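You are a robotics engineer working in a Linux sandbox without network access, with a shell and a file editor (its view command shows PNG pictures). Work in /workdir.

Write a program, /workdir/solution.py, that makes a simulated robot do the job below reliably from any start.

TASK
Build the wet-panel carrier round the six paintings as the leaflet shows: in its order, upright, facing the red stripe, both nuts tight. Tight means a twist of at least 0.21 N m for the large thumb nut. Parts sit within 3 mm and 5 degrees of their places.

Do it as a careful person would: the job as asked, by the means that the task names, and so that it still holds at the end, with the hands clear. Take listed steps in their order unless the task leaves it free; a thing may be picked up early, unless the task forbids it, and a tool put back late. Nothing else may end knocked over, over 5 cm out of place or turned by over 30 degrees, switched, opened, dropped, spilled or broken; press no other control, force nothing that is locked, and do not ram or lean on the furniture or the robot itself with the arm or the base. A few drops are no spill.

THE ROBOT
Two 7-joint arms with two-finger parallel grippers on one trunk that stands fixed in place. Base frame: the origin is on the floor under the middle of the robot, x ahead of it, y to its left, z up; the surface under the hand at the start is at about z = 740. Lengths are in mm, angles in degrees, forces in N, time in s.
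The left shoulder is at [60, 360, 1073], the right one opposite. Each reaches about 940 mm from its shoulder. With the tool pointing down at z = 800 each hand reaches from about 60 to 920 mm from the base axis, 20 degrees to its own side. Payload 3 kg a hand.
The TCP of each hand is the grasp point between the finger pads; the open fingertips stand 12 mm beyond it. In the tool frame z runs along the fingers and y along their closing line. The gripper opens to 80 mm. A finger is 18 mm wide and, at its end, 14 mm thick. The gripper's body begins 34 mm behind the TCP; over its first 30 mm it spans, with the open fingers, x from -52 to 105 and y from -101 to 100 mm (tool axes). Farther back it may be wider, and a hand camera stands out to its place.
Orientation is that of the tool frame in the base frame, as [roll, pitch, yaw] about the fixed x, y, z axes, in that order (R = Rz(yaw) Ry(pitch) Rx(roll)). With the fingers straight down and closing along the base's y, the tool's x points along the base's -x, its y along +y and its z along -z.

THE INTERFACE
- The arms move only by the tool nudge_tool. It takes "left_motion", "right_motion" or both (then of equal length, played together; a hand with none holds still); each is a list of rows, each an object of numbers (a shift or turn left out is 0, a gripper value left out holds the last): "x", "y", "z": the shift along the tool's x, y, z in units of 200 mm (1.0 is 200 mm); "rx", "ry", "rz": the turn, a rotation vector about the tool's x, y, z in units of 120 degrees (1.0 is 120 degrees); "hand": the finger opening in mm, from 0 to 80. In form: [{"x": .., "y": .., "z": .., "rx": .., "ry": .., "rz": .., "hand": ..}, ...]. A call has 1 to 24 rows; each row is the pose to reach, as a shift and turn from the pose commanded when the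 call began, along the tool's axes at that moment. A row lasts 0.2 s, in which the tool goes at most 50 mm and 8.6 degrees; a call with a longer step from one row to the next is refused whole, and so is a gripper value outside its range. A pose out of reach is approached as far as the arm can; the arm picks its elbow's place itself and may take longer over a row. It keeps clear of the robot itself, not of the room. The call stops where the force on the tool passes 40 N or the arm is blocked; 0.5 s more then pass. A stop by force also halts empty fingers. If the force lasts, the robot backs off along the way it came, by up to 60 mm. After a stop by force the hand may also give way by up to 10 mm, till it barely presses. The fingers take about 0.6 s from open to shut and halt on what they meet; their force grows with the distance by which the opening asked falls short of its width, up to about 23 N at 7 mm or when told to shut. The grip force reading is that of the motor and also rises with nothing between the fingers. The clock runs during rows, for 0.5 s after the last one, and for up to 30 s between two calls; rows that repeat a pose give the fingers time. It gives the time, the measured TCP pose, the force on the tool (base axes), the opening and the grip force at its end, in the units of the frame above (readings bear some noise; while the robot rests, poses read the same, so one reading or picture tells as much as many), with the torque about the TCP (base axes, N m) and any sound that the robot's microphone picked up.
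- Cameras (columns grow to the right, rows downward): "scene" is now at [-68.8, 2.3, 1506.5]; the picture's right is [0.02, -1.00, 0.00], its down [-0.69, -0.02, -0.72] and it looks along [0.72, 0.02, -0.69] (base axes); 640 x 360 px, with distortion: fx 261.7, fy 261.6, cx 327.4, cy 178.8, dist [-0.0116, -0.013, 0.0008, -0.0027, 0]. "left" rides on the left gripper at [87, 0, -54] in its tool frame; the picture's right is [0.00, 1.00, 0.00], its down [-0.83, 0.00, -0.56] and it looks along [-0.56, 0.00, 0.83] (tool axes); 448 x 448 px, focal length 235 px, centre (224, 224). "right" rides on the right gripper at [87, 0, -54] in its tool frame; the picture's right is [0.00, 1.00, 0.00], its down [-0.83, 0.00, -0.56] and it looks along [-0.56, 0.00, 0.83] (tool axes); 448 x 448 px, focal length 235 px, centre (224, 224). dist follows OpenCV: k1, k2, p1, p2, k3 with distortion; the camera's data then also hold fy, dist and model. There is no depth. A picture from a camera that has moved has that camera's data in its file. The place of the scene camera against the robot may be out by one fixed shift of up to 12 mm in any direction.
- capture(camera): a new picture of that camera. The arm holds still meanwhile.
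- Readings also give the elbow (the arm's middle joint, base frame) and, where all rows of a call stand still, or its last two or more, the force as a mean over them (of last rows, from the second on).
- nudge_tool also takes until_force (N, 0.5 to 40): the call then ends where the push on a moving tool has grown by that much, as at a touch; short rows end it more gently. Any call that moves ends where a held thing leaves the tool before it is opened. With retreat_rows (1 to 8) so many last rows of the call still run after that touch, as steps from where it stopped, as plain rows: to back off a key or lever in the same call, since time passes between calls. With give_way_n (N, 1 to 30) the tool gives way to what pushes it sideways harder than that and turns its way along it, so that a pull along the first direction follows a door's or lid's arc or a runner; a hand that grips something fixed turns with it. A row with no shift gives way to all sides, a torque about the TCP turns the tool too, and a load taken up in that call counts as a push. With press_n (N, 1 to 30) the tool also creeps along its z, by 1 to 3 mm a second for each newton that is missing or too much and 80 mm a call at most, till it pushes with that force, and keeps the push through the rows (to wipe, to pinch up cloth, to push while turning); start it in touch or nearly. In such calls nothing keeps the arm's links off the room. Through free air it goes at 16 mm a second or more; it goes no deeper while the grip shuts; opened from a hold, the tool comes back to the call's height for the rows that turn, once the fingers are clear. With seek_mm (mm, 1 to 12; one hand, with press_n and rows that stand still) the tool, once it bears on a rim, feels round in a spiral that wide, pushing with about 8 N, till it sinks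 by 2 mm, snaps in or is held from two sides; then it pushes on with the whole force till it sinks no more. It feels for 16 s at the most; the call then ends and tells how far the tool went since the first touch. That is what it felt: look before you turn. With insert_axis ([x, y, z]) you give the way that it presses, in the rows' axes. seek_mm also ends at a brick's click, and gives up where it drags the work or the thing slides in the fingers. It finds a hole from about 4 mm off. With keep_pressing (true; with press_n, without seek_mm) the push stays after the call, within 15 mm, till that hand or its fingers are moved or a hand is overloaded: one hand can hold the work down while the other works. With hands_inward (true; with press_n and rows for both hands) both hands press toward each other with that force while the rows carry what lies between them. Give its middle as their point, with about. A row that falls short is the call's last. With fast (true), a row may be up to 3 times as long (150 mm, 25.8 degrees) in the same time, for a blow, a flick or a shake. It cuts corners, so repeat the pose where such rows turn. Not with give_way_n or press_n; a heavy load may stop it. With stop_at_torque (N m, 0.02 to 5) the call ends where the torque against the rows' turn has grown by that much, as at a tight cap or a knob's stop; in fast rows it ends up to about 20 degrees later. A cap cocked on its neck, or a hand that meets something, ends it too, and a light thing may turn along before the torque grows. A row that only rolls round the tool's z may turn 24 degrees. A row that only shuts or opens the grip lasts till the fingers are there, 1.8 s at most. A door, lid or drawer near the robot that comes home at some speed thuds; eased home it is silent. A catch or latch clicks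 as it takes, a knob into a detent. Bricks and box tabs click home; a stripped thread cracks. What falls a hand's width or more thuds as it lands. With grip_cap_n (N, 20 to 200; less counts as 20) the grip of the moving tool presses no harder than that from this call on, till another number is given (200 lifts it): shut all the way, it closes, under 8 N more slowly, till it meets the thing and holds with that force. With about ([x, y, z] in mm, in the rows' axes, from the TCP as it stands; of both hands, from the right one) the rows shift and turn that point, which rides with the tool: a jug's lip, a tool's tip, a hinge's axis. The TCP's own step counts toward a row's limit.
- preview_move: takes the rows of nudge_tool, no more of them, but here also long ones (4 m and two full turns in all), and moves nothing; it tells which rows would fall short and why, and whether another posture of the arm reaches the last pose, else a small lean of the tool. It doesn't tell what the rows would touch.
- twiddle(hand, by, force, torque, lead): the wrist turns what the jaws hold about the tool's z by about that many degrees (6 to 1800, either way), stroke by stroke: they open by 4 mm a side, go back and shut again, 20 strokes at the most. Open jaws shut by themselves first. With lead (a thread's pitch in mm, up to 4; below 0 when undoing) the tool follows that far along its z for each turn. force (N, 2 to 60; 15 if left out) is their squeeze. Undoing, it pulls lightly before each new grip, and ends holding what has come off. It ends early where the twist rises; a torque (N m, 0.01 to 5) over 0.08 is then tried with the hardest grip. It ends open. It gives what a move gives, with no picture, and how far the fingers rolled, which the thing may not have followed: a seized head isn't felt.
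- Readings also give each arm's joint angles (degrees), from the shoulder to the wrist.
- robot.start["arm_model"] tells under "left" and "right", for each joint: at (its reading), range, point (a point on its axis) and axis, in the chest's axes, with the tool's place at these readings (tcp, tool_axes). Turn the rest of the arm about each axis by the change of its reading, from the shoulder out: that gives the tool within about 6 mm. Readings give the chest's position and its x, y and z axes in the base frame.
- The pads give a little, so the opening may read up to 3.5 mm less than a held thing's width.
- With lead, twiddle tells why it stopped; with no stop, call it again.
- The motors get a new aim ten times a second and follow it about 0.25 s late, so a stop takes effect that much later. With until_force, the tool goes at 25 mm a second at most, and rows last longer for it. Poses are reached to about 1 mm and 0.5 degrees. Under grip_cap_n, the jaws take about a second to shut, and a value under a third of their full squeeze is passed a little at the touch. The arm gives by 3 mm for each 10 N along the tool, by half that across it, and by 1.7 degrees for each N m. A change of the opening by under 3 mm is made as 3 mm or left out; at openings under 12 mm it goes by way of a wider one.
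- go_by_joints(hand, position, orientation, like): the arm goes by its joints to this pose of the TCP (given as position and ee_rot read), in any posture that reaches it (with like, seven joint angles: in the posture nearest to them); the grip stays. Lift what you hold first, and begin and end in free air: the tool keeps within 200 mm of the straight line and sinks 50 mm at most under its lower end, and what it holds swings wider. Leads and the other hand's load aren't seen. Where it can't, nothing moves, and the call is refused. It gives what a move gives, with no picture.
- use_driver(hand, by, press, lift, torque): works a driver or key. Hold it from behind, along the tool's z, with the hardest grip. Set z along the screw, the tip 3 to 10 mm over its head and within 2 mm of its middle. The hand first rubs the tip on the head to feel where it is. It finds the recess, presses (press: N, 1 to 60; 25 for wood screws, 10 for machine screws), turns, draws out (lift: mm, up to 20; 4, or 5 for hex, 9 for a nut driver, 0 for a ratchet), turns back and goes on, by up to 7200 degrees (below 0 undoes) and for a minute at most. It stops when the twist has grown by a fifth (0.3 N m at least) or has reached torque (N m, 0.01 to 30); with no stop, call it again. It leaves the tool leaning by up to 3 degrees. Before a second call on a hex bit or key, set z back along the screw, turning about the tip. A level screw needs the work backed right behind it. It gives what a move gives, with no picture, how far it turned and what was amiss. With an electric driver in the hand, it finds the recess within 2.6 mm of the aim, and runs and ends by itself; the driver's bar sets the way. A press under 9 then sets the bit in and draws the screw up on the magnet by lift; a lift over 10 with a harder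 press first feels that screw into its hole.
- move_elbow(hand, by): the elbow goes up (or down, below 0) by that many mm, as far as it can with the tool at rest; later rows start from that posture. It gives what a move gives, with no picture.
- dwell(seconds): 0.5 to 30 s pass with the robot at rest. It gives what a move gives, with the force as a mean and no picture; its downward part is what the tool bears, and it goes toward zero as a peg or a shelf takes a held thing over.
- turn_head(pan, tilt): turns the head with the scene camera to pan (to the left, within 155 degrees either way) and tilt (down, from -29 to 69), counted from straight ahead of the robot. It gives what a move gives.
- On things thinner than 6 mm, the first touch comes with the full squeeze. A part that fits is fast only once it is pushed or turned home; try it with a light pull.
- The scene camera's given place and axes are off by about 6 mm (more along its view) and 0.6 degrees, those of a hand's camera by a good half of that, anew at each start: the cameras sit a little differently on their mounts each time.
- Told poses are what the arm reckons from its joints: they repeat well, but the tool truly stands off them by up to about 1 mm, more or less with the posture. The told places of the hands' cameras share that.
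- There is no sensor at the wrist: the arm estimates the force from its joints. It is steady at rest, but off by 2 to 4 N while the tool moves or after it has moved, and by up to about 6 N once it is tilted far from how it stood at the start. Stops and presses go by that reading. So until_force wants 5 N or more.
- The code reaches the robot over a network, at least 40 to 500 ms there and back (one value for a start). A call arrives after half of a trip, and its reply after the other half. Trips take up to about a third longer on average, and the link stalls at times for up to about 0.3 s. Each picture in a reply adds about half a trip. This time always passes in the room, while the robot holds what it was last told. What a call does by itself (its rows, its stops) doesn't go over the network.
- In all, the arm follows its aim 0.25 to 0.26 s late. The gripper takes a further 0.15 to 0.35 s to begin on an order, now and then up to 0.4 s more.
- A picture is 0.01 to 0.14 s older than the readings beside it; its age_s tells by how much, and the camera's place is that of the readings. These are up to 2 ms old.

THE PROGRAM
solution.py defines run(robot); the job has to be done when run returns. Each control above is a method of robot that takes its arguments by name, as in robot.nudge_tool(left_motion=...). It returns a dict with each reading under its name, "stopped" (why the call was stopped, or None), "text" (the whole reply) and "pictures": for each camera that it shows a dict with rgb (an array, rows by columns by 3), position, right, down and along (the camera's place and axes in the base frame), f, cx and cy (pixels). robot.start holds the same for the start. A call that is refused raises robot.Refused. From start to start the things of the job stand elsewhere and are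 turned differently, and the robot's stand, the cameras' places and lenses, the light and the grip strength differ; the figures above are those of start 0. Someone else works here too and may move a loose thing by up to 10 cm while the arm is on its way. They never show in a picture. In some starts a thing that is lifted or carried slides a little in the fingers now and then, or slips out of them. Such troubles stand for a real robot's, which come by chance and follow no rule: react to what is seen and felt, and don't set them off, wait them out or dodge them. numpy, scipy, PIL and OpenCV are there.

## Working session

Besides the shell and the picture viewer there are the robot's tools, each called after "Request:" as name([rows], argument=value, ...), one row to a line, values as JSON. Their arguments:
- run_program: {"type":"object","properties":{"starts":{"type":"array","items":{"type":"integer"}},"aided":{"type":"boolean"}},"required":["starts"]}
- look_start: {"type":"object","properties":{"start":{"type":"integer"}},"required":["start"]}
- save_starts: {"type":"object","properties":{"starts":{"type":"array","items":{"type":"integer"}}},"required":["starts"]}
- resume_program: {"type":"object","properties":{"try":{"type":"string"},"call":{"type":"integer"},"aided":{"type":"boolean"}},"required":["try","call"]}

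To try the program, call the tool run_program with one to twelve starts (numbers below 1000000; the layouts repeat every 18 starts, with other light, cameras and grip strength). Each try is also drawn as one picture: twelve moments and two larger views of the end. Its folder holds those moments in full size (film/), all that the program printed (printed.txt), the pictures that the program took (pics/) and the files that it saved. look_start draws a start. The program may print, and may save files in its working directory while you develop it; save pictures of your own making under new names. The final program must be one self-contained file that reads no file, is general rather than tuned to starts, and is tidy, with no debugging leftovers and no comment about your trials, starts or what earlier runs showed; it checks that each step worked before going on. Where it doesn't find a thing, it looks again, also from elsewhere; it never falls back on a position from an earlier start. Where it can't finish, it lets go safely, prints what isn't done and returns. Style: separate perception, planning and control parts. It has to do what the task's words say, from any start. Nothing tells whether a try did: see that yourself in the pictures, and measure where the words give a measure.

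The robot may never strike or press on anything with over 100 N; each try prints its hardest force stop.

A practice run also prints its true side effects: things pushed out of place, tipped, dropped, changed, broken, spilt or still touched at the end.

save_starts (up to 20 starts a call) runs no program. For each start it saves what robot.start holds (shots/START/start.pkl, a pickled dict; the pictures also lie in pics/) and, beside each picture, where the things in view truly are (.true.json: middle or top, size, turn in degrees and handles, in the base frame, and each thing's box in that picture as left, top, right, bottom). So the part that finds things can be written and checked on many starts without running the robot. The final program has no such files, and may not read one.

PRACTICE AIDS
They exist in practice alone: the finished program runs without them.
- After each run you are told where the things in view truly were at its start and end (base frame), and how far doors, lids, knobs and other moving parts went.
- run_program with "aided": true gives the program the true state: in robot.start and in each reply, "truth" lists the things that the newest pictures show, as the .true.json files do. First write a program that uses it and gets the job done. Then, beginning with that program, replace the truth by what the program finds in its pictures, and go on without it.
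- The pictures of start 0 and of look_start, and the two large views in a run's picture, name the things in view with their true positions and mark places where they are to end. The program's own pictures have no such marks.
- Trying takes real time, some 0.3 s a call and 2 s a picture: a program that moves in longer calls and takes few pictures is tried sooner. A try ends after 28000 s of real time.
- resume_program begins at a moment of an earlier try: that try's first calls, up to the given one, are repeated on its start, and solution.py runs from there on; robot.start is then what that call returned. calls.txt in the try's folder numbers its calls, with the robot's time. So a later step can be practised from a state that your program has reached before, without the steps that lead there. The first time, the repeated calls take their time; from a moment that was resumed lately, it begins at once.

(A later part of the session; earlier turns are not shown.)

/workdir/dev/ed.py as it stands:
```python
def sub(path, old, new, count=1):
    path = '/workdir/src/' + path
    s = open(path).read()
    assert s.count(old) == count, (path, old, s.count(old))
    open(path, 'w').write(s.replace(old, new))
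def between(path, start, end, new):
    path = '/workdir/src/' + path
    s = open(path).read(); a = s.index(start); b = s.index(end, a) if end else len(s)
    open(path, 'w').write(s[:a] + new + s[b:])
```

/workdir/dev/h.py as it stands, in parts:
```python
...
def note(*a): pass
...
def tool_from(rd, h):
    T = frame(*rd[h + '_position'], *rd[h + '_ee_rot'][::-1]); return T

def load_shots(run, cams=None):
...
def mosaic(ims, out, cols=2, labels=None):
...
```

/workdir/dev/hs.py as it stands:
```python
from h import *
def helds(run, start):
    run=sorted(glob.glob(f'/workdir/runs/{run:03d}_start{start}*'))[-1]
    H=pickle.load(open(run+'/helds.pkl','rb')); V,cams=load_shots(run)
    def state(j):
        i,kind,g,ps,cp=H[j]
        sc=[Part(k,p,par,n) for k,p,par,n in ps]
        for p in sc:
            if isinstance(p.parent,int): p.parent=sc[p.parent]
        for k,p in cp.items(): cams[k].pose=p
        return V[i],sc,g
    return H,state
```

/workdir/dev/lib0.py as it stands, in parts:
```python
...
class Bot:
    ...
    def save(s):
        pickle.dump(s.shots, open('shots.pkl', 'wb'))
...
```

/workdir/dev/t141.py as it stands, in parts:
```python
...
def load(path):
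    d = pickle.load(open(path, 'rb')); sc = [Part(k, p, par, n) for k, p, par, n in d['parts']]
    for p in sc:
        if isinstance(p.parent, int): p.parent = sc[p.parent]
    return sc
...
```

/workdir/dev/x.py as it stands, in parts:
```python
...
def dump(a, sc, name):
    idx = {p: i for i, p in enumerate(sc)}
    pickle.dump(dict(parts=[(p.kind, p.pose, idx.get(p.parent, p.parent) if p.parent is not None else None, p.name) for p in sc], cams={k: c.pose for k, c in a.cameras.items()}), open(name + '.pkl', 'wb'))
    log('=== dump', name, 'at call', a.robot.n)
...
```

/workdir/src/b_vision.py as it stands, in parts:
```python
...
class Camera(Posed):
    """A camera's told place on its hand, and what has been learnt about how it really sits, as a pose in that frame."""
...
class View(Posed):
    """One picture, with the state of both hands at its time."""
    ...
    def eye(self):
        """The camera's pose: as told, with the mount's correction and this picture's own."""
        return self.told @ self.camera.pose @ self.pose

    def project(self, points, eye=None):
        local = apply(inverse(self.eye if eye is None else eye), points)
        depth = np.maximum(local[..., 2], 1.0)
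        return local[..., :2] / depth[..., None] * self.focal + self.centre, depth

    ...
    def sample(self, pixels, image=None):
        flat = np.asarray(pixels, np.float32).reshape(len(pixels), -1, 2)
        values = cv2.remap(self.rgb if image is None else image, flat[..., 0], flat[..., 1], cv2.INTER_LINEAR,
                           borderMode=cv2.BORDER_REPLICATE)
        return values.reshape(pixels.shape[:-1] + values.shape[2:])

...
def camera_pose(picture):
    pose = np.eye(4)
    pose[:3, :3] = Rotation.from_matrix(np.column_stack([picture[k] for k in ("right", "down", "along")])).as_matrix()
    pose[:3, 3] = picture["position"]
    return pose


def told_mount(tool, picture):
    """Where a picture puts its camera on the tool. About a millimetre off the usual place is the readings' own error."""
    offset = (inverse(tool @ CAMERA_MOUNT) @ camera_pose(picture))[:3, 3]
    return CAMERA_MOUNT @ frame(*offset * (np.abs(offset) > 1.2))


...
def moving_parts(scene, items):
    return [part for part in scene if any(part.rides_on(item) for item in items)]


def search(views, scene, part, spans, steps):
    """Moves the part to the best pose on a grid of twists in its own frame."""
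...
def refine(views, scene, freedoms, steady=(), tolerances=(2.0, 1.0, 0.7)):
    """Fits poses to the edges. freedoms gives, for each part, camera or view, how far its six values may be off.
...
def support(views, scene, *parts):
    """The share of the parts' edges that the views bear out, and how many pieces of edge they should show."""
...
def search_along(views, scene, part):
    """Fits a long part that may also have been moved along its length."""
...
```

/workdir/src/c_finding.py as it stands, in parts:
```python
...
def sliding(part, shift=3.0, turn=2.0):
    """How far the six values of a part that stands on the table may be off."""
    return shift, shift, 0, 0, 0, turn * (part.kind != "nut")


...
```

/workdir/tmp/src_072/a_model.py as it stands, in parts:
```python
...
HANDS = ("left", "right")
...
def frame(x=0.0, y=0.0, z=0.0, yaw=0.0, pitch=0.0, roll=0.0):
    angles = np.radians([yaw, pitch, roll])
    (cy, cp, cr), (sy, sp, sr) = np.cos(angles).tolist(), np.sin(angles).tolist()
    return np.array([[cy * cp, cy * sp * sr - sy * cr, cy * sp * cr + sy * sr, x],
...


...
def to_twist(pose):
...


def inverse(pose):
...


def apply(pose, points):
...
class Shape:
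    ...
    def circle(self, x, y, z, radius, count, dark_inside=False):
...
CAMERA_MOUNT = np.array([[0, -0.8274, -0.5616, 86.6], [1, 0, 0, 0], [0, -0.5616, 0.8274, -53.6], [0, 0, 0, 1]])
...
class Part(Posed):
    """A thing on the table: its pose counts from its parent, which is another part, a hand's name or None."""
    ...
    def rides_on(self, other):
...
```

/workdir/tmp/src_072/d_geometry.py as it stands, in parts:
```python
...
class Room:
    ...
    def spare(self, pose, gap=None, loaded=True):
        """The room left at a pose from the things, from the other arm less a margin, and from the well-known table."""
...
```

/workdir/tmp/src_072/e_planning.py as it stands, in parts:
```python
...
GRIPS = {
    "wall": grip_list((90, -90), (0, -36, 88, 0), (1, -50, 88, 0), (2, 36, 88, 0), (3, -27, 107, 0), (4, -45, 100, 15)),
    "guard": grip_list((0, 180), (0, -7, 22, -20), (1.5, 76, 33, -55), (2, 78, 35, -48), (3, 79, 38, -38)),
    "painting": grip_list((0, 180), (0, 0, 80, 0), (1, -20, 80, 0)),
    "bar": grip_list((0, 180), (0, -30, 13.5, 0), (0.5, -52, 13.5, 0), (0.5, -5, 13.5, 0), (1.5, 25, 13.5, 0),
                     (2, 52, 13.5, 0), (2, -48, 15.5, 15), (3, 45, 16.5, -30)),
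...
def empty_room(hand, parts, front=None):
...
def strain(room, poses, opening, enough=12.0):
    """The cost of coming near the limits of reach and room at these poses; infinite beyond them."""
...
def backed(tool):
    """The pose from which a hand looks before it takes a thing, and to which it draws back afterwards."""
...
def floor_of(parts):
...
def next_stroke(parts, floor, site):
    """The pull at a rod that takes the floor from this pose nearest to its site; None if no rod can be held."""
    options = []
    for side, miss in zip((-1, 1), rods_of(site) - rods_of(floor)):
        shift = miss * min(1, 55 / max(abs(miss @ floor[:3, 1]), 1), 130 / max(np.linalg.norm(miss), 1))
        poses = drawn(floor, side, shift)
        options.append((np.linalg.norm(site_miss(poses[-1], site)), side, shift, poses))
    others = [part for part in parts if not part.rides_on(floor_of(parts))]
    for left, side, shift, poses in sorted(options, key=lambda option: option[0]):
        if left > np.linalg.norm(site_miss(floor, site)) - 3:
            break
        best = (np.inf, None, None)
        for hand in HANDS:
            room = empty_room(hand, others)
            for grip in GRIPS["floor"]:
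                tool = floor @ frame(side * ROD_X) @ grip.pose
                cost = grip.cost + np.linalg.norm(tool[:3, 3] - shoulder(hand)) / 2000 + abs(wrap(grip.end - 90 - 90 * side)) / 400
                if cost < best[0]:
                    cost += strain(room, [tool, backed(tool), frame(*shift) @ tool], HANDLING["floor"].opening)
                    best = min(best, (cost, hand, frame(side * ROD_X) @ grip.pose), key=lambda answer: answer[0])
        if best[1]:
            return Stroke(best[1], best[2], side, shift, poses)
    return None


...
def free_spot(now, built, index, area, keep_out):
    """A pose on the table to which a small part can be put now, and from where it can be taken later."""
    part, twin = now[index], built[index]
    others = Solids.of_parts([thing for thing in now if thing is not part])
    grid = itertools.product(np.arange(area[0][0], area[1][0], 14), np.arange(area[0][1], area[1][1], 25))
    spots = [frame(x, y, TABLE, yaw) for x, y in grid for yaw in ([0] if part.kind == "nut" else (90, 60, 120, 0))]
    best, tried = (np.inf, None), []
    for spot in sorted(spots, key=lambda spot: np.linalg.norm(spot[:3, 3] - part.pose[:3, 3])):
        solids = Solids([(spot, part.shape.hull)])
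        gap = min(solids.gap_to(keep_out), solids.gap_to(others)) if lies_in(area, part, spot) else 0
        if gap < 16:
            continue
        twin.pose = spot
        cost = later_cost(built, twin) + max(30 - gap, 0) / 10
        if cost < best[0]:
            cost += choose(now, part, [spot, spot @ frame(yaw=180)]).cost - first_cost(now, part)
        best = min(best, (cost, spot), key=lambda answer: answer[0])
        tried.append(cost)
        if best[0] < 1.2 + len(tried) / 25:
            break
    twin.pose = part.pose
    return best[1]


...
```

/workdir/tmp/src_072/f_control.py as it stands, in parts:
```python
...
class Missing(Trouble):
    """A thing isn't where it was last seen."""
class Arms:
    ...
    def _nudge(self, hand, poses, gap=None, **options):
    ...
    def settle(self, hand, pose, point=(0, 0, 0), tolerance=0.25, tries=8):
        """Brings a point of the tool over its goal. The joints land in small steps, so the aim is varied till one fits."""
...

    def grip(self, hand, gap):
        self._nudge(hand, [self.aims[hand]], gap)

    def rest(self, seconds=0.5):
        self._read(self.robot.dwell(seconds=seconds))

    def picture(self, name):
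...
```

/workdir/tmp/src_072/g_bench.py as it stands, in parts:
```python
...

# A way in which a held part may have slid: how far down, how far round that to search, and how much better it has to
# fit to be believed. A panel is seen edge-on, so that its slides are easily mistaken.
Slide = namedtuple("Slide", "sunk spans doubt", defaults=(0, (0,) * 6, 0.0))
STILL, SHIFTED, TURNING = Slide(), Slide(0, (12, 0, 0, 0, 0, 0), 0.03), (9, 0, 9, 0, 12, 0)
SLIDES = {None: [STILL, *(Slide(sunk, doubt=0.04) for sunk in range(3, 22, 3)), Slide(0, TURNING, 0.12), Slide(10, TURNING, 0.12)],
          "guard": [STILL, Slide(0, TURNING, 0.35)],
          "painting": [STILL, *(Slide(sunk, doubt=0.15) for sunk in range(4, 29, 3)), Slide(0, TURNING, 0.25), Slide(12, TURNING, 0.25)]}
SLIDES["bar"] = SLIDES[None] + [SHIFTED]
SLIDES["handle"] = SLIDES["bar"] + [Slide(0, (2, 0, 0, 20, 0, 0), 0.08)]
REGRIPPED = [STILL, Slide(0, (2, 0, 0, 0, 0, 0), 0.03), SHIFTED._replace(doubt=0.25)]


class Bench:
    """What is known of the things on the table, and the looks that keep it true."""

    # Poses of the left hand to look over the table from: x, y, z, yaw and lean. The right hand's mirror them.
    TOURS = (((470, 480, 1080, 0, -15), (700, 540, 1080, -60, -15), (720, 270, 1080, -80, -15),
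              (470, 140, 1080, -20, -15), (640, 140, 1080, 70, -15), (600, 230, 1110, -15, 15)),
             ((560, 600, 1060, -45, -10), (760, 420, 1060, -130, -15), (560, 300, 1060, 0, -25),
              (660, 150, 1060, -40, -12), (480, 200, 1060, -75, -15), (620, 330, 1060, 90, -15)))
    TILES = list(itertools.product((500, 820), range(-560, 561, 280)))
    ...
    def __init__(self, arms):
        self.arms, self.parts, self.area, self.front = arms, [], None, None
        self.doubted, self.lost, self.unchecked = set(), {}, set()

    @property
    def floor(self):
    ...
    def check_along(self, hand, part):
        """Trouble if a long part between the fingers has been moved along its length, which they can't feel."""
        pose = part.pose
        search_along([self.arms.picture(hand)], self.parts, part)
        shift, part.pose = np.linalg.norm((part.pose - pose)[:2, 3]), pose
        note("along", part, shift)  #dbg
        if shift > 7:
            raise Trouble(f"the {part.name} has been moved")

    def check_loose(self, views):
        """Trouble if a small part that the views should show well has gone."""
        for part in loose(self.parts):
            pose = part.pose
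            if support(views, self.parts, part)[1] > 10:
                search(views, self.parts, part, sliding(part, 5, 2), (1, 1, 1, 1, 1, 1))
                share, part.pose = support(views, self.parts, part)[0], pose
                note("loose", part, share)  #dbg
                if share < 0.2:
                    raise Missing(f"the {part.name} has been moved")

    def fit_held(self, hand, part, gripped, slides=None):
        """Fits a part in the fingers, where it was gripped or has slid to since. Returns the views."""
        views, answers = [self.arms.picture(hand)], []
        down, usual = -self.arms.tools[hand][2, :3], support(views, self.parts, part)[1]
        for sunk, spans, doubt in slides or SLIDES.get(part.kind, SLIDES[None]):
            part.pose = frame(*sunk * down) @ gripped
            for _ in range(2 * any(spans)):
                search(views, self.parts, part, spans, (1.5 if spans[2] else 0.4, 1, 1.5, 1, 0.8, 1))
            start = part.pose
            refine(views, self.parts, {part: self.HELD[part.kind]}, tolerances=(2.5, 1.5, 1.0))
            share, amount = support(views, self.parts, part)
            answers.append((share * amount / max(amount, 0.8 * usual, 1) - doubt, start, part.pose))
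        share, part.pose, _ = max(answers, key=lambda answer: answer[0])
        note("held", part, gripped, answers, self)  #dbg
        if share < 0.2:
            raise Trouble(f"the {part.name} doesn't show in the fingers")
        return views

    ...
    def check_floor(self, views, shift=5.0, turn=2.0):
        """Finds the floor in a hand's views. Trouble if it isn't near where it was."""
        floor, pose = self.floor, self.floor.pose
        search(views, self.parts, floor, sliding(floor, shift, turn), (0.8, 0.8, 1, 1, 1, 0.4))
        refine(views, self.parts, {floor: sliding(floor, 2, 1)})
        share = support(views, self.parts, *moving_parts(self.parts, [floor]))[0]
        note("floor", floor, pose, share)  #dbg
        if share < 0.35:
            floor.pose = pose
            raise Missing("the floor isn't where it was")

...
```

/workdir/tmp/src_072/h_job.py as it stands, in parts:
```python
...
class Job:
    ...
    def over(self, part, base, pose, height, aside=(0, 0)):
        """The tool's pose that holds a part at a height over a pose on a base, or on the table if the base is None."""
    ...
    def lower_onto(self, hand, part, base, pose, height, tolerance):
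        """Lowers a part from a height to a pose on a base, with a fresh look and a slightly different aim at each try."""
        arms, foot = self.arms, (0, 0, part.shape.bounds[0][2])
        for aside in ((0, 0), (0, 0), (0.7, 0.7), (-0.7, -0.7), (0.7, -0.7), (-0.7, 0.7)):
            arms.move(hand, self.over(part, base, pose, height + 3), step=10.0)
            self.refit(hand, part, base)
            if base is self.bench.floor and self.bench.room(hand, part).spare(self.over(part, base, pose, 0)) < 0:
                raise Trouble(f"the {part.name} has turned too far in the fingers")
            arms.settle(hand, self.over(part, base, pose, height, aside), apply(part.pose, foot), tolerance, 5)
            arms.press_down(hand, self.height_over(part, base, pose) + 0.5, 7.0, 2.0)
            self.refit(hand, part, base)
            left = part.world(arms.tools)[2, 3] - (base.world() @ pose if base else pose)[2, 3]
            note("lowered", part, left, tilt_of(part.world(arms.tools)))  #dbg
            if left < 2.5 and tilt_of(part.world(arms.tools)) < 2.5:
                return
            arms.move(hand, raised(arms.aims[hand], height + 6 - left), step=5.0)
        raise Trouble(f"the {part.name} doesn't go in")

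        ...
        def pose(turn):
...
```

```bash
cd /workdir/dev; python - <<'E'
from ed import *
sub('g_bench.py','''        floor, pose = self.floor, self.floor.pose
        search(views, self.parts, floor, sliding(floor, shift, turn), (0.8, 0.8, 1, 1, 1, 0.4))
        refine(views, self.parts, {floor: sliding(floor, 2, 1)})
        share = support(views, self.parts, *moving_parts(self.parts, [floor]))[0]
        note("floor", floor, pose, share)  #dbg
''','''        floor, pose, answers = self.floor, self.floor.pose, []
        for span, slack, doubt in ((0, 0.2, 0), (turn, 1, 0.05)):
            floor.pose = pose
            search(views, self.parts, floor, sliding(floor, shift, span), (0.8, 0.8, 1, 1, 1, 0.4))
            refine(views, self.parts, {floor: sliding(floor, 2, slack)})
            answers.append((support(views, self.parts, *moving_parts(self.parts, [floor]))[0] - doubt, floor.pose))
        share, floor.pose = max(answers, key=lambda answer: answer[0])
        note("floor", floor, pose, share)  #dbg
''')
sub('g_bench.py','''"""Finds the floor in a hand's views. Trouble if it isn't near where it was."""''',
 '''"""Finds the floor in a hand's views, which tell its turn less well than its place. Trouble if it isn't near where it was."""''')
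sub('f_control.py','''    def grip(self, hand, gap):
        self._nudge(hand, [self.aims[hand]], gap)
''','''    def grip(self, hand, gap):
        """Sets the opening. A stop by force halts the fingers too, so they are then told once more."""
        self._nudge(hand, [self.aims[hand]], gap)
        if self.stopped:
            self._nudge(hand, [self.aims[hand]], gap)
''')
sub('e_planning.py','''    others = [part for part in parts if not part.rides_on(floor_of(parts))]
    for left''','''    others = [part for part in parts if not part.rides_on(floor_of(parts))]
    borne = [Part(part.kind, floor @ part.pose) for part in parts if part.parent is floor_of(parts)]
    for left''')
sub('e_planning.py','''            room = empty_room(hand, others)
            for grip in GRIPS["floor"]:''','''            room, carrier = empty_room(hand, others), empty_room(hand, borne)
            for grip in GRIPS["floor"]:''')
sub('e_planning.py','''                if cost < best[0]:
                    cost += strain(room, [tool, backed(tool), frame(*shift) @ tool]''','''                if cost < best[0] and carrier.spare(tool, 0) > 1:
                    cost += strain(room, [tool, backed(tool), frame(*shift) @ tool]''')
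sub('g_bench.py','''        self.doubted, self.lost, self.unchecked = set(), {}, set()
''','''        self.doubted, self.lost, self.unchecked, self.alarms = set(), {}, set(), []
''')
sub('g_bench.py','''        pose = part.pose
        search_along([self.arms.picture(hand)], self.parts, part)
''','''        pose, views = part.pose, [self.arms.picture(hand)]
        search_along(views, self.parts, part)
''')
sub('g_bench.py','''        if shift > 7:
''','''        if shift > 7 and self.alarm(views[0], part) <= 2:
''')
sub('g_bench.py','''                if share < 0.2:
                    raise Missing(f"the {part.name} has been moved")
''','''                if share < 0.2 and self.alarm(views[0], part) == 1:
                    raise Missing(f"the {part.name} has been moved")

    def alarm(self, view, part):
        """Counts how often a part has seemed gone from this place, seen from here. Each time it was found there after all."""
        self.alarms.append(np.r_[part.pose[:3, 3], view.eye[:3, 3]])
        return np.sum(np.linalg.norm(self.alarms - self.alarms[-1], axis=1) < 10)
''')
sub('h_job.py','''        for aside in ((0, 0), (0, 0), (0.7, 0.7), (-0.7, -0.7), (0.7, -0.7), (-0.7, 0.7)):
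''','''        for *aside, turn in ((0, 0, 0), (0, 0, 0), (0.7, 0.7, 0), (-0.7, -0.7, 0), (0.7, -0.7, 0), (-0.7, 0.7, 0), (0, 0, 0.8), (0, 0, -0.8)):
''')
sub('h_job.py','''            arms.settle(hand, self.over(part, base, pose, height, aside), apply(part.pose, foot), tolerance, 5)
''','''            arms.settle(hand, self.over(part, base, pose @ frame(yaw=turn), height, aside), apply(part.pose, foot), tolerance, 5)
''')
E
grep -n "def sliding" -A4 ../src/*.py; cat /tmp/bash_jobs.1000/d0b179127309/stdout
```

```text
../src/c_finding.py:127:def sliding(part, shift=3.0, turn=2.0):
../src/c_finding.py-128-    """How far the six values of a part that stands on the table may be off."""
../src/c_finding.py-129-    return shift, shift, 0, 0, 0, turn * (part.kind != "nut")
../src/c_finding.py-130-
../src/c_finding.py-131-
../src/c_finding.py:123:VIEW_SLACK = (0.5, 0.5, 0.5, 0.06, 0.06, 0.06)
2
```

```bash
cat /tmp/bash_jobs.1000/d0b179127309/stdout; kill -- -$(cat /tmp/bash_jobs.1000/d0b179127309/pid); sleep 1; free -g | head -2; cd /workdir/dev; cat > t163.py <<'E'
from hs import *
import time
for d in sorted(glob.glob('/workdir/runs/07[12]_*'))[int(sys.argv[1])::2]:
    if not os.path.exists(d+'/helds.pkl'): continue
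    a=(int(d.split('/')[-1][:3]),int(d.split('start')[1])); t=time.time()
    H,state=helds(*a); out=[]
    for j,h in enumerate(H):
        if h[1] not in ('guard','painting'): continue
        v,sc,g=state(j); p=[p for p in sc if p.held][0]; res=[]
        for spans in ((0,)*6,(0,1.2,0,0,0,0)):
            p.pose=g
            if any(spans): search([v],sc,p,spans,(1,.3,1,1,1,1))
            s0=p.pose
            refine([v],sc,{p:Bench.HELD[p.kind]},tolerances=(2.5,1.5,1.0))
            res+=[support([v],sc,p)[0],s0[1,3]-g[1,3]]
        out.append((j,h[1][0],p.parent[0],*np.round(res,2).tolist()))
    print(a,len(out),'%.0fs'%(time.time()-t),[(x[0],x[1],x[2],x[3],x[5],x[6]) for x in out if x[5]-x[3]>0.1],flush=True)
E
export OMP_NUM_THREADS=1 OPENBLAS_NUM_THREADS=1; (timeout 400 python t163.py 0 & timeout 400 python t163.py 1; wait) | cut -c1-400
```

```text
../src/c_finding.py:123:VIEW_SLACK = (0.5, 0.5, 0.5, 0.06, 0.06, 0.06)
2
               total        used        free      shared  buff/cache   available
Mem:               3           0           3           0           0           3
(71, 221) 36 2s [(14, 'g', 'r', 0.63, 0.79, 0.9), (26, 'p', 'r', 0.61, 0.85, 0.6), (32, 'p', 'r', 0.65, 0.84, 0.6), (41, 'p', 'r', 0.72, 0.89, 0.9)]
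(71, 209) 36 2s [(20, 'g', 'r', 0.26, 0.4, 0.6)]
(71, 223) 36 2s []
(71, 222) 36 2s []
(71, 224) 36 2s []
(71, 225) 36 2s []
(71, 226) 36 2s []
(71, 229) 39 2s []
(71, 228) 38 2s []
(71, 231) 36 2s [(24, 'p', 'l', 0.82, 0.94, 0.6), (25, 'p', 'l', 0.72, 0.91, 0.6), (27, 'p', 'l', 0.69, 0.9, 0.6), (32, 'p', 'l', 0.69, 0.81, 0.3), (33, 'p', 'l', 0.72, 0.92, 0.6), (35, 'p', 'l', 0.79, 0.91, 0.6), (40, 'p', 'l', 0.72, 0.93, 0.6), (41, 'p', 'l', 0.72, 0.97, 0.6), (42, 'p', 'l', 0.84, 0.95, 0.6), (43, 'p', 'l', 0.79, 0.94, 0.6)]
(71, 230) 42 2s []
(72, 232) 47 2s [(42, 'g', 'r', 0.56, 0.79, -0.3), (47, 'p', 'r', 0.57, 0.69, -0.6), (62, 'p', 'l', 0.73, 0.84, -0.3)]
(72, 227) 36 2s [(31, 'p', 'r', 0.71, 0.85, -1.2), (32, 'p', 'r', 0.6, 0.89, -1.2), (33, 'p', 'r', 0.59, 0.85, -1.2), (34, 'p', 'r', 0.62, 0.89, -1.2), (39, 'p', 'r', 0.69, 0.95, -0.9), (40, 'p', 'r', 0.71, 0.87, -0.9), (41, 'p', 'r', 0.75, 0.91, -0.9), (42, 'p', 'r', 0.66, 0.92, -0.9), (47, 'p', 'r', 0.68, 0.79, -1.2), (48, 'p', 'r', 0.64, 0.96, -1.2), (49, 'p', 'r', 0.66, 0.93, -1.2), (50, 'p', 
(72, 234) 37 2s [(28, 'p', 'l', 0.83, 0.95, 0.6), (45, 'p', 'l', 0.82, 0.92, 0.6)]
(72, 233) 39 2s []
(72, 236) 39 2s []
(72, 235) 36 2s [(36, 'p', 'l', 0.77, 0.88, -0.3), (38, 'p', 'l', 0.8, 0.95, -0.3), (40, 'p', 'l', 0.71, 0.83, -0.3), (42, 'p', 'l', 0.83, 0.93, -0.3), (43, 'p', 'l', 0.76, 0.93, -0.3)]
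(72, 238) 39 2s [(32, 'p', 'l', 0.8, 0.96, -0.6), (45, 'p', 'r', 0.72, 0.88, -0.3)]
(72, 237) 36 2s []
(72, 240) 36 2s [(21, 'p', 'r', 0.79, 0.91, 1.2), (22, 'p', 'r', 0.77, 0.9, 1.2), (23, 'p', 'r', 0.76, 0.91, 0.6), (29, 'p', 'r', 0.76, 0.9, 0.9), (30, 'p', 'r', 0.75, 0.92, 1.2), (31, 'p', 'r', 0.79, 0.95, 0.9), (38, 'p', 'r', 0.48, 0.86, 0.9), (39, 'p', 'r', 0.47, 0.92, 0.9), (40, 'p', 'r', 0.44, 0.94, 0.9)]
(72, 239) 41 2s [(18, 'g', 'r', 0.56, 0.78, 1.2), (19, 'g', 'r', 0.24, 0.66, 1.2), (20, 'g', 'r', 0.24, 0.52, 1.2), (21, 'g', 'r', 0.26, 0.42, 1.2), (22, 'g', 'r', 0.08, 0.25, 1.2), (33, 'p', 'r', 0.35, 0.83, 0.9), (34, 'p', 'r', 0.39, 0.58, 1.2), (35, 'p', 'r', 0.84, 0.96, 0.9), (36, 'p', 'r', 0.85, 0.96, 0.9), (41, 'p', 'r', 0.54, 0.84, 0.9), (42, 'p', 'r', 0.3, 0.5, 1.2), (43, 'p', 'r', 0.24, 0
(72, 242) 36 2s []
(72, 241) 36 2s []
```

```bash
cd /workdir/dev; python - <<'E'
from ed import *
between('g_bench.py','# A way in which a held part may have slid','class Bench:','''# A way in which a held part may have slid: how far down, how far round that to search, and how much better it has to
# fit to be believed. A panel is seen edge-on, so that its slides are easily mistaken, and a wall's grooves repeat. A part
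# can't really move toward a finger, but seems to by what is left of the camera's error.
Slide = namedtuple("Slide", "sunk spans doubt", defaults=(0, (0,) * 6, 0.0))
STILL, SHIFTED, ASIDE = Slide(), Slide(0, (12, 0, 0, 0, 0, 0), 0.03), Slide(0, (0, 1.2, 0, 0, 0, 0), 0.06)
TURNING, SINKING = (9, 0, 9, 0, 12, 0), [STILL, ASIDE, *(Slide(sunk, doubt=0.04) for sunk in range(3, 22, 3))]
SLIDES = {"nut": SINKING + [Slide(sunk, TURNING, 0.12) for sunk in (0, 10)],
          "wall": SINKING + [Slide(sunk, (4, *TURNING[1:]), 0.12) for sunk in (0, 10)],
          "guard": [STILL, ASIDE, Slide(0, TURNING, 0.35)],
          "painting": [STILL, ASIDE, *(Slide(sunk, doubt=0.15) for sunk in range(4, 29, 3)),
                       *(Slide(sunk, TURNING, 0.25) for sunk in (0, 12))]}
SLIDES["bar"] = SLIDES["nut"] + [SHIFTED]
SLIDES["handle"] = SLIDES["bar"] + [Slide(0, (2, 0, 0, 20, 0, 0), 0.08)]
REGRIPPED = [STILL, ASIDE, Slide(0, (2, 0, 0, 0, 0, 0), 0.03), SHIFTED._replace(doubt=0.25)]


''')
sub('g_bench.py','slides or SLIDES.get(part.kind, SLIDES[None])','slides or SLIDES[part.kind]')
sub('g_bench.py','(1.5 if spans[2] else 0.4, 1, 1.5, 1, 0.8, 1)','(1.5 if spans[2] else 0.4, 0.3, 1.5, 1, 0.8, 1)')
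E
grep -n "SLIDES\[None\]" ../src/*.py; sed -n 1,22p ../src/g_bench.py | tail -8
cat > t164.py <<'E'
from hs import *
import time
class A: pass
def fit(v,sc,p,g,slides):
    b=Bench.__new__(Bench); b.parts=sc; b.arms=A(); b.arms.picture=lambda h:v; b.arms.tools=v.tools
    got=[]
    import h as hh
    hh.note=lambda tag,*a: got.append(a[2])
    p.pose=g
    try: b.fit_held(p.parent,p,g,slides)
    except Trouble: pass
    return got[0]
for d in sorted(glob.glob('/workdir/runs/072_*'))[int(sys.argv[1])::2]:
    a=(int(d.split('/')[-1][:3]),int(d.split('start')[1])); t=time.time()
    H,state=helds(*a); out=[]
    for j,h in enumerate(H):
        if h[1] in ('guard','painting'): continue
        v,sc,g=state(j); p=[p for p in sc if p.held][0]
        ans=fit(v,sc,p,g,[STILL,ASIDE])
        if ans[1][0]>ans[0][0]: out.append((j,h[1][0],p.parent[0],round(float(ans[0][0]),2),round(float(ans[1][0]),2),round(float(ans[1][1][1,3]-g[1,3]),1)))
    print(a,out,flush=True)
E
export OMP_NUM_THREADS=1 OPENBLAS_NUM_THREADS=1; (timeout 400 python t164.py 0 & timeout 400 python t164.py 1; wait) | cut -c1-500
```

```text
          "guard": [STILL, ASIDE, Slide(0, TURNING, 0.35)],
          "painting": [STILL, ASIDE, *(Slide(sunk, doubt=0.15) for sunk in range(4, 29, 3)),
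                       *(Slide(sunk, TURNING, 0.25) for sunk in (0, 12))]}
SLIDES["bar"] = SLIDES["nut"] + [SHIFTED]
SLIDES["handle"] = SLIDES["bar"] + [Slide(0, (2, 0, 0, 20, 0, 0), 0.08)]
REGRIPPED = [STILL, ASIDE, Slide(0, (2, 0, 0, 0, 0, 0), 0.03), SHIFTED._replace(doubt=0.25)]


(72, 227) [(4, 'w', 'r', 0.29, 0.74, -1.2), (5, 'w', 'r', 0.36, 0.63, -1.5), (6, 'w', 'r', 0.45, 0.58, -1.5), (7, 'w', 'r', 0.42, 0.58, -1.5), (8, 'w', 'r', 0.46, 0.56, -1.5), (9, 'w', 'r', 0.4, 0.58, -1.5), (10, 'w', 'r', 0.43, 0.53, -1.5), (11, 'w', 'r', 0.43, 0.57, -1.5), (12, 'w', 'r', 0.35, 0.58, -1.5), (14, 'w', 'r', 0.4, 0.4, -1.5), (67, 'n', 'r', 0.6, 0.92, -1.2), (68, 'n', 'r', 0.66, 0.9, -1.2), (69, 'n', 'r', 0.61, 0.91, -1.2)]
(72, 232) []
(72, 233) []
(72, 234) [(8, 'w', 'l', 0.43, 0.56, 0.9), (9, 'w', 'l', 0.61, 0.62, 0.9), (11, 'w', 'l', 0.35, 0.53, 0.9), (60, 'n', 'l', 0.72, 0.75, 0.9), (61, 'n', 'l', 0.48, 0.57, 0.9), (62, 'n', 'l', 0.44, 0.54, 0.9)]
(72, 235) []
(72, 236) []
(72, 238) [(9, 'w', 'l', 0.48, 0.55, -0.6)]
(72, 240) [(4, 'w', 'r', 0.61, 0.65, 1.2), (54, 'n', 'r', 0.83, 0.91, 1.2), (55, 'n', 'r', 0.69, 0.85, 0.9), (56, 'n', 'r', 0.71, 0.78, 1.2), (57, 'n', 'r', 0.84, 0.9, 0.9), (58, 'n', 'r', 0.7, 0.86, 0.9), (59, 'n', 'r', 0.65, 0.79, 0.9)]
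(72, 237) []
(72, 239) [(3, 'n', 'l', 0.91, 0.91, 0.3), (8, 'w', 'r', 0.29, 0.41, 1.2), (9, 'w', 'r', 0.31, 0.37, 1.2), (10, 'w', 'r', 0.29, 0.31, 1.2), (11, 'w', 'r', 0.32, 0.42, 1.2), (12, 'w', 'r', 0.29, 0.38, 1.2), (13, 'w', 'r', 0.3, 0.44, 1.2), (14, 'w', 'r', 0.3, 0.41, 1.2), (15, 'w', 'r', 0.25, 0.33, 1.2)]
(72, 242) []
(72, 241) [(60, 'n', 'r', 0.88, 0.92, -0.9), (61, 'n', 'r', 0.74, 0.83, -0.9), (62, 'n', 'r', 0.71, 0.84, -0.9)]
```

```bash
cd /workdir/dev; cat > t165.py <<'E'
from hs import *
for st in (227,232,233,234,239,240,241):
    run=sorted(glob.glob(f'/workdir/runs/072_start{st}*'))[-1]
    S=pickle.load(open(run+'/shots.pkl','rb')); H=pickle.load(open(run+'/helds.pkl','rb'))
    for hand in HANDS:
        O=np.array([to_twist(inverse(tool_from(r['readings'],hand)@CAMERA_MOUNT)@camera_pose(r['pictures'][cam])) for t,cam,r in S if cam==hand and r.get('readings')])
        print(st,hand,'mean',O.mean(0)[:3],'std',O.std(0)[:3],'cal',to_twist(H[0][4][hand]), 'last', to_twist(H[-1][4][hand])[[0,4]])
E
python t165.py; grep -n "camera" ../src/c_finding.py
```

```text
227 left mean [-0.06  0.21 -0.39] std [0.18 0.24 0.17] cal [-2.71  1.89 -2.07 -0.24  0.44 -0.13] last [-2.71  0.44]
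227 right mean [-0.01  0.01 -0.05] std [0.31 0.25 0.2 ] cal [-3.3  -2.7   3.73 -0.01  0.11 -0.05] last [-3.3   0.11]
232 left mean [-0.08  0.27 -0.63] std [0.24 0.3  0.18] cal [ 2.8   1.99 -1.07 -0.11  0.27  0.4 ] last [2.8  0.27]
232 right mean [-0.09 -0.05 -0.11] std [0.38 0.34 0.24] cal [-3.67  3.02  0.78 -0.04  0.37 -0.29] last [-3.67  0.37]
233 left mean [-0.02  0.35 -0.54] std [0.19 0.24 0.19] cal [-0.19 -3.47  1.62  0.28 -0.13  0.08] last [-0.19 -0.13]
233 right mean [ 0.04  0.1  -0.03] std [0.37 0.32 0.2 ] cal [-2.19  4.07 -1.35  0.03  0.09  0.22] last [-2.19  0.09]
234 left mean [-0.01  0.36  1.45] std [0.2  0.25 0.18] cal [  1.08  -2.49 -10.45   0.64  -0.16   0.22] last [ 1.08 -0.16]
234 right mean [-0.01 -0.02 -0.09] std [0.41 0.33 0.27] cal [ 1.44 -0.66  5.18  0.29 -0.17  0.14] last [ 1.44 -0.17]
239 left mean [-0.04  0.32 -0.64] std [0.19 0.25 0.17] cal [-1.9   1.65 -0.73 -0.42 -0.07  0.08] last [-1.9  -0.07]
239 right mean [ 0.04 -0.01 -0.12] std [0.36 0.35 0.24] cal [ 2.4   0.38 10.53  0.18 -0.48  0.46] last [ 2.4  -0.48]
240 left mean [-0.05  0.32 -0.52] std [0.2  0.25 0.16] cal [ 0.22 -1.57 -3.54 -0.   -0.06  0.15] last [ 0.22 -0.06]
240 right mean [-0.09  0.06 -0.13] std [0.42 0.3  0.18] cal [ 1.09  0.15 -0.29  0.34 -0.63 -0.19] last [ 1.09 -0.63]
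241 left mean [ 0.05  0.22 -0.46] std [0.17 0.19 0.15] cal [ 1.57 -1.97  1.18  0.17  0.04  0.1 ] last [1.57 0.04]
241 right mean [ 0.1  -0.03 -0.08] std [0.36 0.27 0.19] cal [-1.05  2.83 -3.28  0.03  0.14 -0.11] last [-1.05  0.14]
142:    """Fits the cameras' mounts together with the things that stand on the table."""
144:    freedoms.update({view.camera: MOUNT_SLACK for view in views})
149:    """Finds the floor with cameras that aren't calibrated yet, and calibrates them on it."""
150:    floor, cameras, answers = Part("floor", frame(z=TABLE)), {view.camera for view in views}, []
152:        for camera in cameras:
153:            camera.pose = np.eye(4)
155:        answers.append((group_support(views, [floor], [floor]), floor.pose, {camera: camera.pose for camera in cameras}))
158:    for camera in cameras:
159:        camera.pose = mounts[camera]
```

```bash
cd /workdir/dev; cat > t166.py <<'E'
from hs import *
ims=[]
for st,k in ((227,7),(239,8),(233,2),(237,3)):
    H,state=helds(72,st); state(0)
    V,cams=load_shots(sorted(glob.glob(f'/workdir/runs/072_start{st}*'))[-1])
    v=V[k]; v.camera.pose=H[0][4][v.camera.name]
    im=np.clip(v.rgb,0,255).astype(np.uint8); s=4
    im=cv2.resize(im,None,fx=s,fy=s,interpolation=cv2.INTER_CUBIC)
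    for side in (-1,1):
        P=np.array([(x,side*v.gaps[v.camera.name]/2,z) for x in (-9,9) for z in (-8,12)])
        px,_=v.project(P,v.camera.mount@v.camera.pose)
        for p in px: cv2.circle(im,tuple(((p+.5)*s-.5).round().astype(int).tolist()),2,(255,0,0),-1)
    im=im[::-1,::-1]
    ims.append(np.hstack([im[100*s:190*s,60*s:170*s],im[100*s:190*s,278*s:388*s]]))
mosaic(ims,'/workdir/tmp/m1.png',2)
E
python t166.py; sed -n 118,165p ../src/c_finding.py
```

```text
        return [base] + [Part("painting" if slot else "guard", frame(0, y, SLOT_FLOOR), base) for slot, y in enumerate(SLOT_Y)]
    return [base]


MOUNT_SLACK = (3, 3, 4.5, 0.35, 0.35, 0.35)
VIEW_SLACK = (0.5, 0.5, 0.5, 0.06, 0.06, 0.06)
TURNS = {"nut": [0], "rack": range(0, 360, 4), "leaflet": range(-130, -49, 2)}


def sliding(part, shift=3.0, turn=2.0):
    """How far the six values of a part that stands on the table may be off."""
    return shift, shift, 0, 0, 0, turn * (part.kind != "nut")


def group_support(views, scene, group):
    """How well the views bear out a group of parts; its weakest member counts half."""
    shares = []
    for part in group:
        share, amount = support(views, scene, part)
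        shares.append((share * amount + 0.3 * 5) / (amount + 5))
    return (np.mean(shares) + min(shares)) / 2


def calibrate(views, scene, tolerances):
    """Fits the cameras' mounts together with the things that stand on the table."""
    freedoms = {part: sliding(part, 4, 3) for part in scene if part.parent is None}
    freedoms.update({view.camera: MOUNT_SLACK for view in views})
    refine(views, scene, freedoms, tolerances=tolerances)


def find_floor(views, area):
    """Finds the floor with cameras that aren't calibrated yet, and calibrates them on it."""
    floor, cameras, answers = Part("floor", frame(z=TABLE)), {view.camera for view in views}, []
    for floor.pose in Overhead(views, area, []).likely_poses([floor], 3, range(0, 180, 4)):
        for camera in cameras:
            camera.pose = np.eye(4)
        calibrate(views, [floor], (7, 5, 4, 3, 2, 1))
        answers.append((group_support(views, [floor], [floor]), floor.pose, {camera: camera.pose for camera in cameras}))
    DEBUG.append(("floor", [a[:2] for a in answers]))  #dbg
    share, floor.pose, mounts = max(answers, key=lambda answer: answer[0])
    for camera in cameras:
        camera.pose = mounts[camera]
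    return floor, share


def locate(group, views, known, overhead, tries=4):
    """Puts a group of parts where the views bear it out best, clear of the known ones. Returns that support."""
    base, scene, answers = group[0], known + group, [(0.0, group[0].pose)]
```

View /workdir/tmp/m1.png

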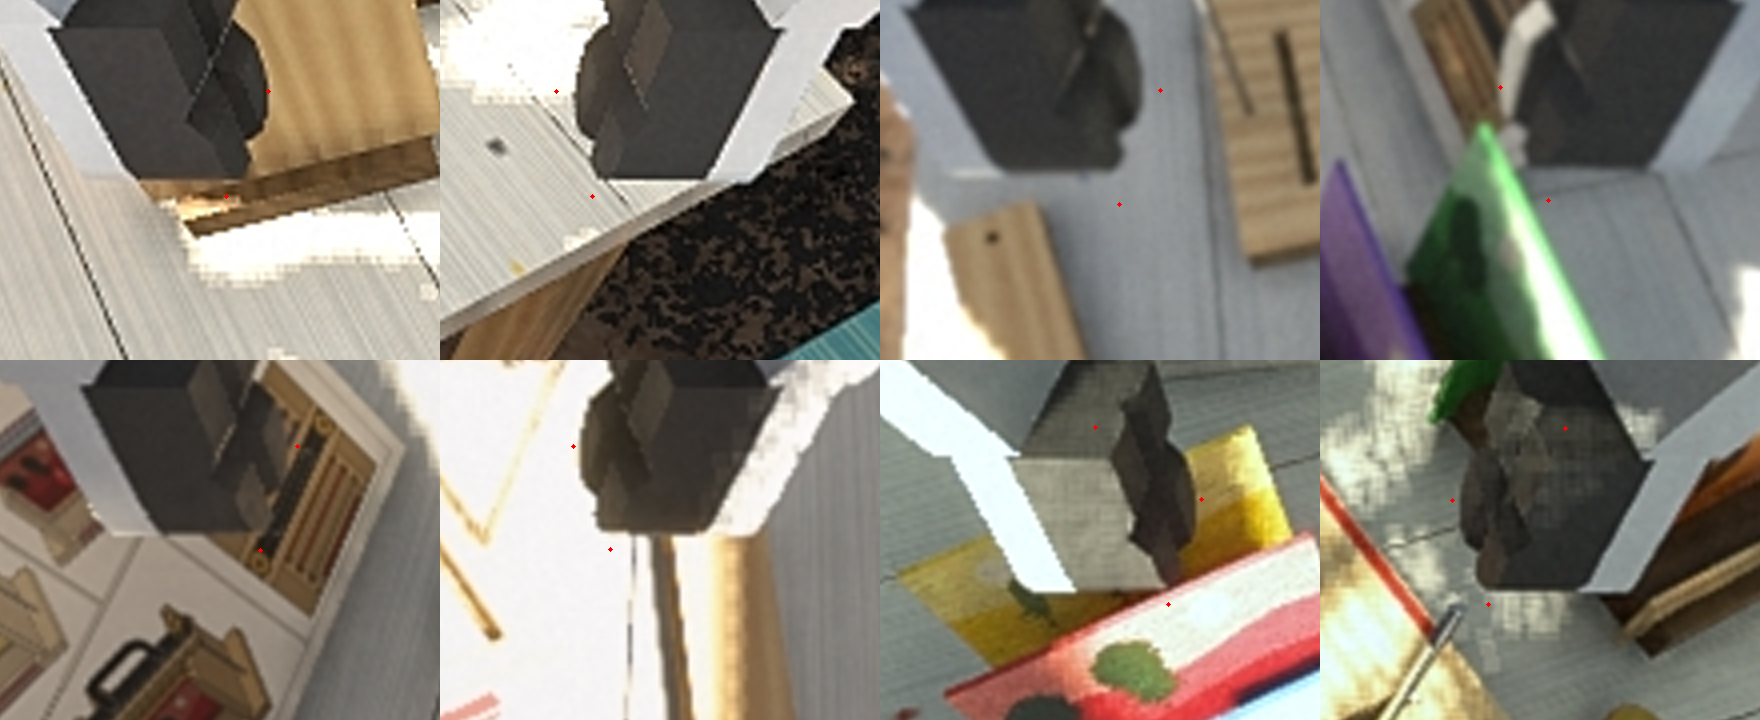

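```bash
cd /workdir/dev; grep -n "steady" ../src/*.py | cut -c1-170; cat > t167.py <<'E'
from hs import *
out={}
for d in sorted(glob.glob('/workdir/runs/07[12]_*')):
    if not os.path.exists(d+'/helds.pkl'): continue
    H=pickle.load(open(d+'/helds.pkl','rb')); S=pickle.load(open(d+'/shots.pkl','rb'))[:12]
    out[os.path.basename(d)]=(S,H[0][4])
pickle.dump(out,open('/workdir/tmp/surveys.pkl','wb'))
E
python t167.py; cat > sv.py <<'E'
from h import *
SV=pickle.load(open('/workdir/tmp/surveys.pkl','rb'))
def survey_views(name, cal=True):
    S,C=SV[name]; cams={}; V=[]
    for tag,cam,rep in S:
        rd=rep['readings']; tools={h:tool_from(rd,h) for h in HANDS}
        if cam not in cams: cams[cam]=Camera(cam,told_mount(tools[cam],rep['pictures'][cam]))
        v=View(cams[cam],rep['pictures'][cam],tools,{h:rd[h+'_finger_gap'] for h in HANDS}); v.truth=rep.get('truth'); V.append(v)
    if cal:
        for n in cams: cams[n].pose=C[n]
    return V,cams
E
cat > t168.py <<'E'
from sv import *
k=16; ys=np.arange(32,68,1/k); zs=np.arange(-26,20,1/k); acc=[]
for name in SV:
    V,cams=survey_views(name)
    for hand in HANDS:
        vs=[v for v in V if v.camera.name==hand]; med=np.median([v.rgb for v in vs],0).astype(np.float32); v=vs[0]; R=[]
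        for side in (-1,1):
            P=np.stack(np.broadcast_arrays(8.0,side*ys[None,:],zs[:,None]),-1)
            R.append(v.sample(v.project(P,v.camera.mount@v.camera.pose)[0],med))
        acc.append(np.hstack(R))
print(set(round(v.gaps[v.camera.name],1) for n in SV for v in survey_views(n)[0]))
im=np.clip(np.median(acc,0),0,255).astype(np.uint8).copy(); one=np.clip(acc[0][:,:len(ys)],0,255).astype(np.uint8)
im=np.ascontiguousarray(np.hstack([im,one]))
for j in range(3):
    for y in range(35,68,5):
        for z in range(-25,20,5): cv2.circle(im,(j*len(ys)+int((y-32)*k),int((z+26)*k)),2,(255,0,0) if (y%10 or z%10) else (0,255,0),-1)
Image.fromarray(im).save('/workdir/tmp/m1.png')
E
python t168.py
```

```text
../src/b_vision.py:225:def refine(views, scene, freedoms, steady=(), tolerances=(2.0, 1.0, 0.7)):
../src/b_vision.py:228:    Parts in steady are taken as known and help to place the cameras.
../src/b_vision.py:232:    parts = moving_parts(scene, [item for item in items if isinstance(item, Part)] + list(steady))
{80.0, 80.1, 79.9}
```

View /workdir/tmp/m1.png

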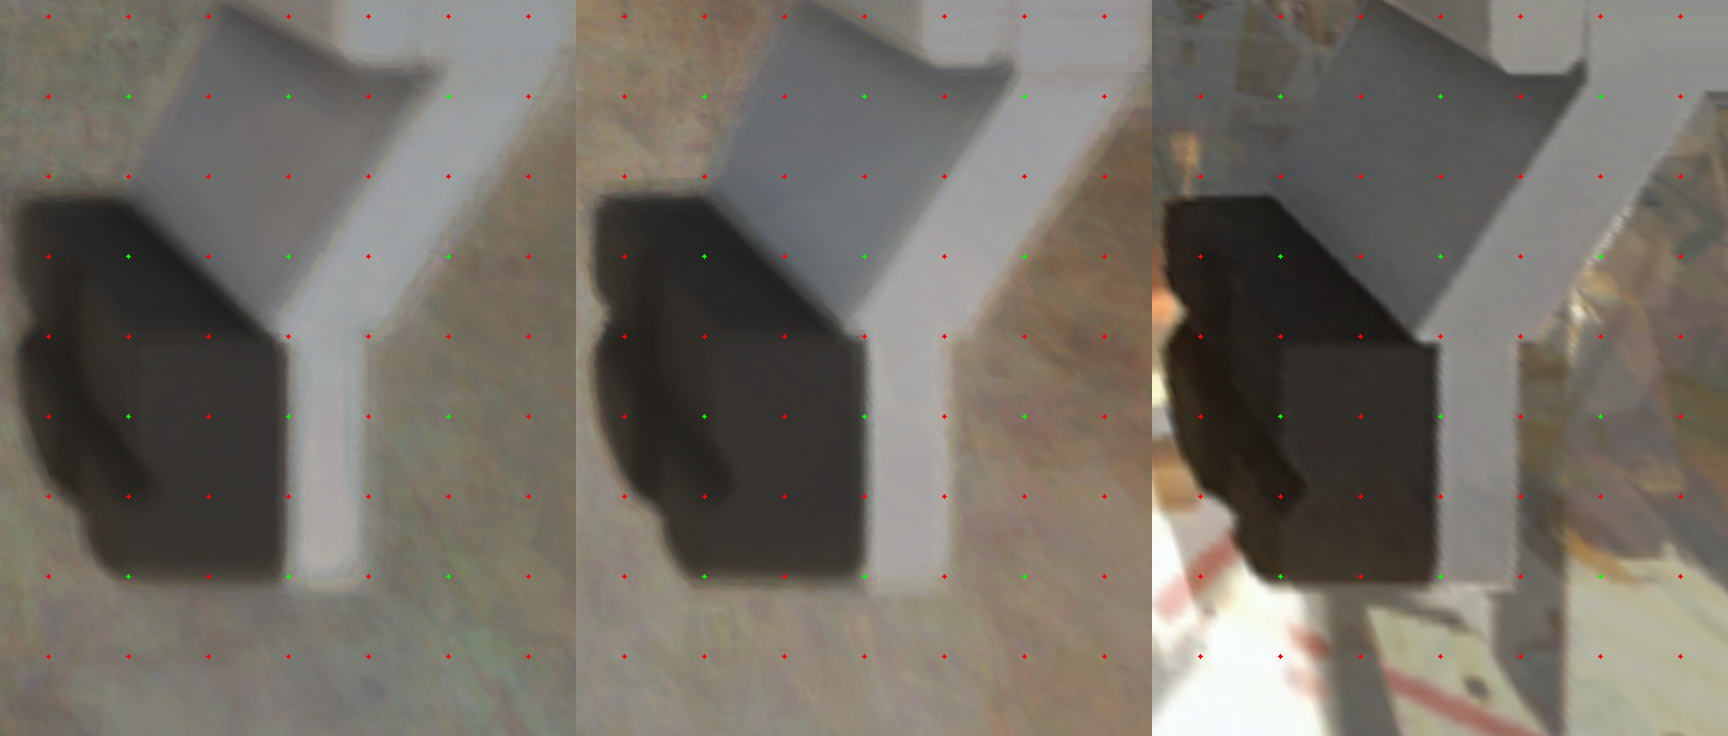

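```bash
cd /workdir/dev; cp -r ../src ../tmp/src_073pre; sed -n '/^def first_scene/,/^def /p' ../src/c_finding.py; grep -n "calibrate(" ../src/*.py; cat t70.py
```

```text
def first_scene(views):
    """All the things of the job as the views show them, and the names of those that they leave in doubt."""
    floor, share = find_floor(views, WORK_AREA)
    parts, doubts = [floor], [] if share >= FOUND else ["floor"]
    for kind in THINGS:
        group = new_group(kind)
        share = locate(group, views, parts, Overhead(views, WORK_AREA, parts))
        if share < FOUND:
            doubts.append(kind)
            continue
        parts += group
        if kind != "nut":
            calibrate(views, parts, (2, 1))
    if not doubts and not read_details(views, parts):
        doubts.append("colours")
    leaflet, middle = new_group("leaflet"), floor.pose[:2, 3]
    if locate(leaflet, views, parts, Overhead(views, (middle + (100, -450), middle + (560, 450)), parts, 1000)) > 0.45:
        parts += leaflet
    return parts, doubts


def table_area(views, parts):
../src/c_finding.py:141:def calibrate(views, scene, tolerances):
../src/c_finding.py:154:        calibrate(views, [floor], (7, 5, 4, 3, 2, 1))
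../src/c_finding.py:303:            calibrate(views, parts, (2, 1))
from h import *
import time
for r in sys.argv[1:]:
    V,cams=load_shots('/workdir/runs/'+r); t=time.time(); DEBUG.clear()
    parts,doubts=first_scene(V[:12])
    T=truth_scene(int(r.split('start')[1])); worst=0
    for q in T:
        d=min([np.linalg.norm((p.world()-q.pose)[:2,3]) for p in parts if p.kind==q.kind],default=999); worst=max(worst,d)
    print(r,doubts,'worst %.1f'%worst,'%.0fs'%(time.time()-t),' '.join('%s %.2f'%(d[0][:3],max([a[0] for a in d[1]],default=0)) for d in DEBUG if d[0] not in('colours','details')),[np.round(d[1:],2) for d in DEBUG if d[0]=='details'],flush=True)
```

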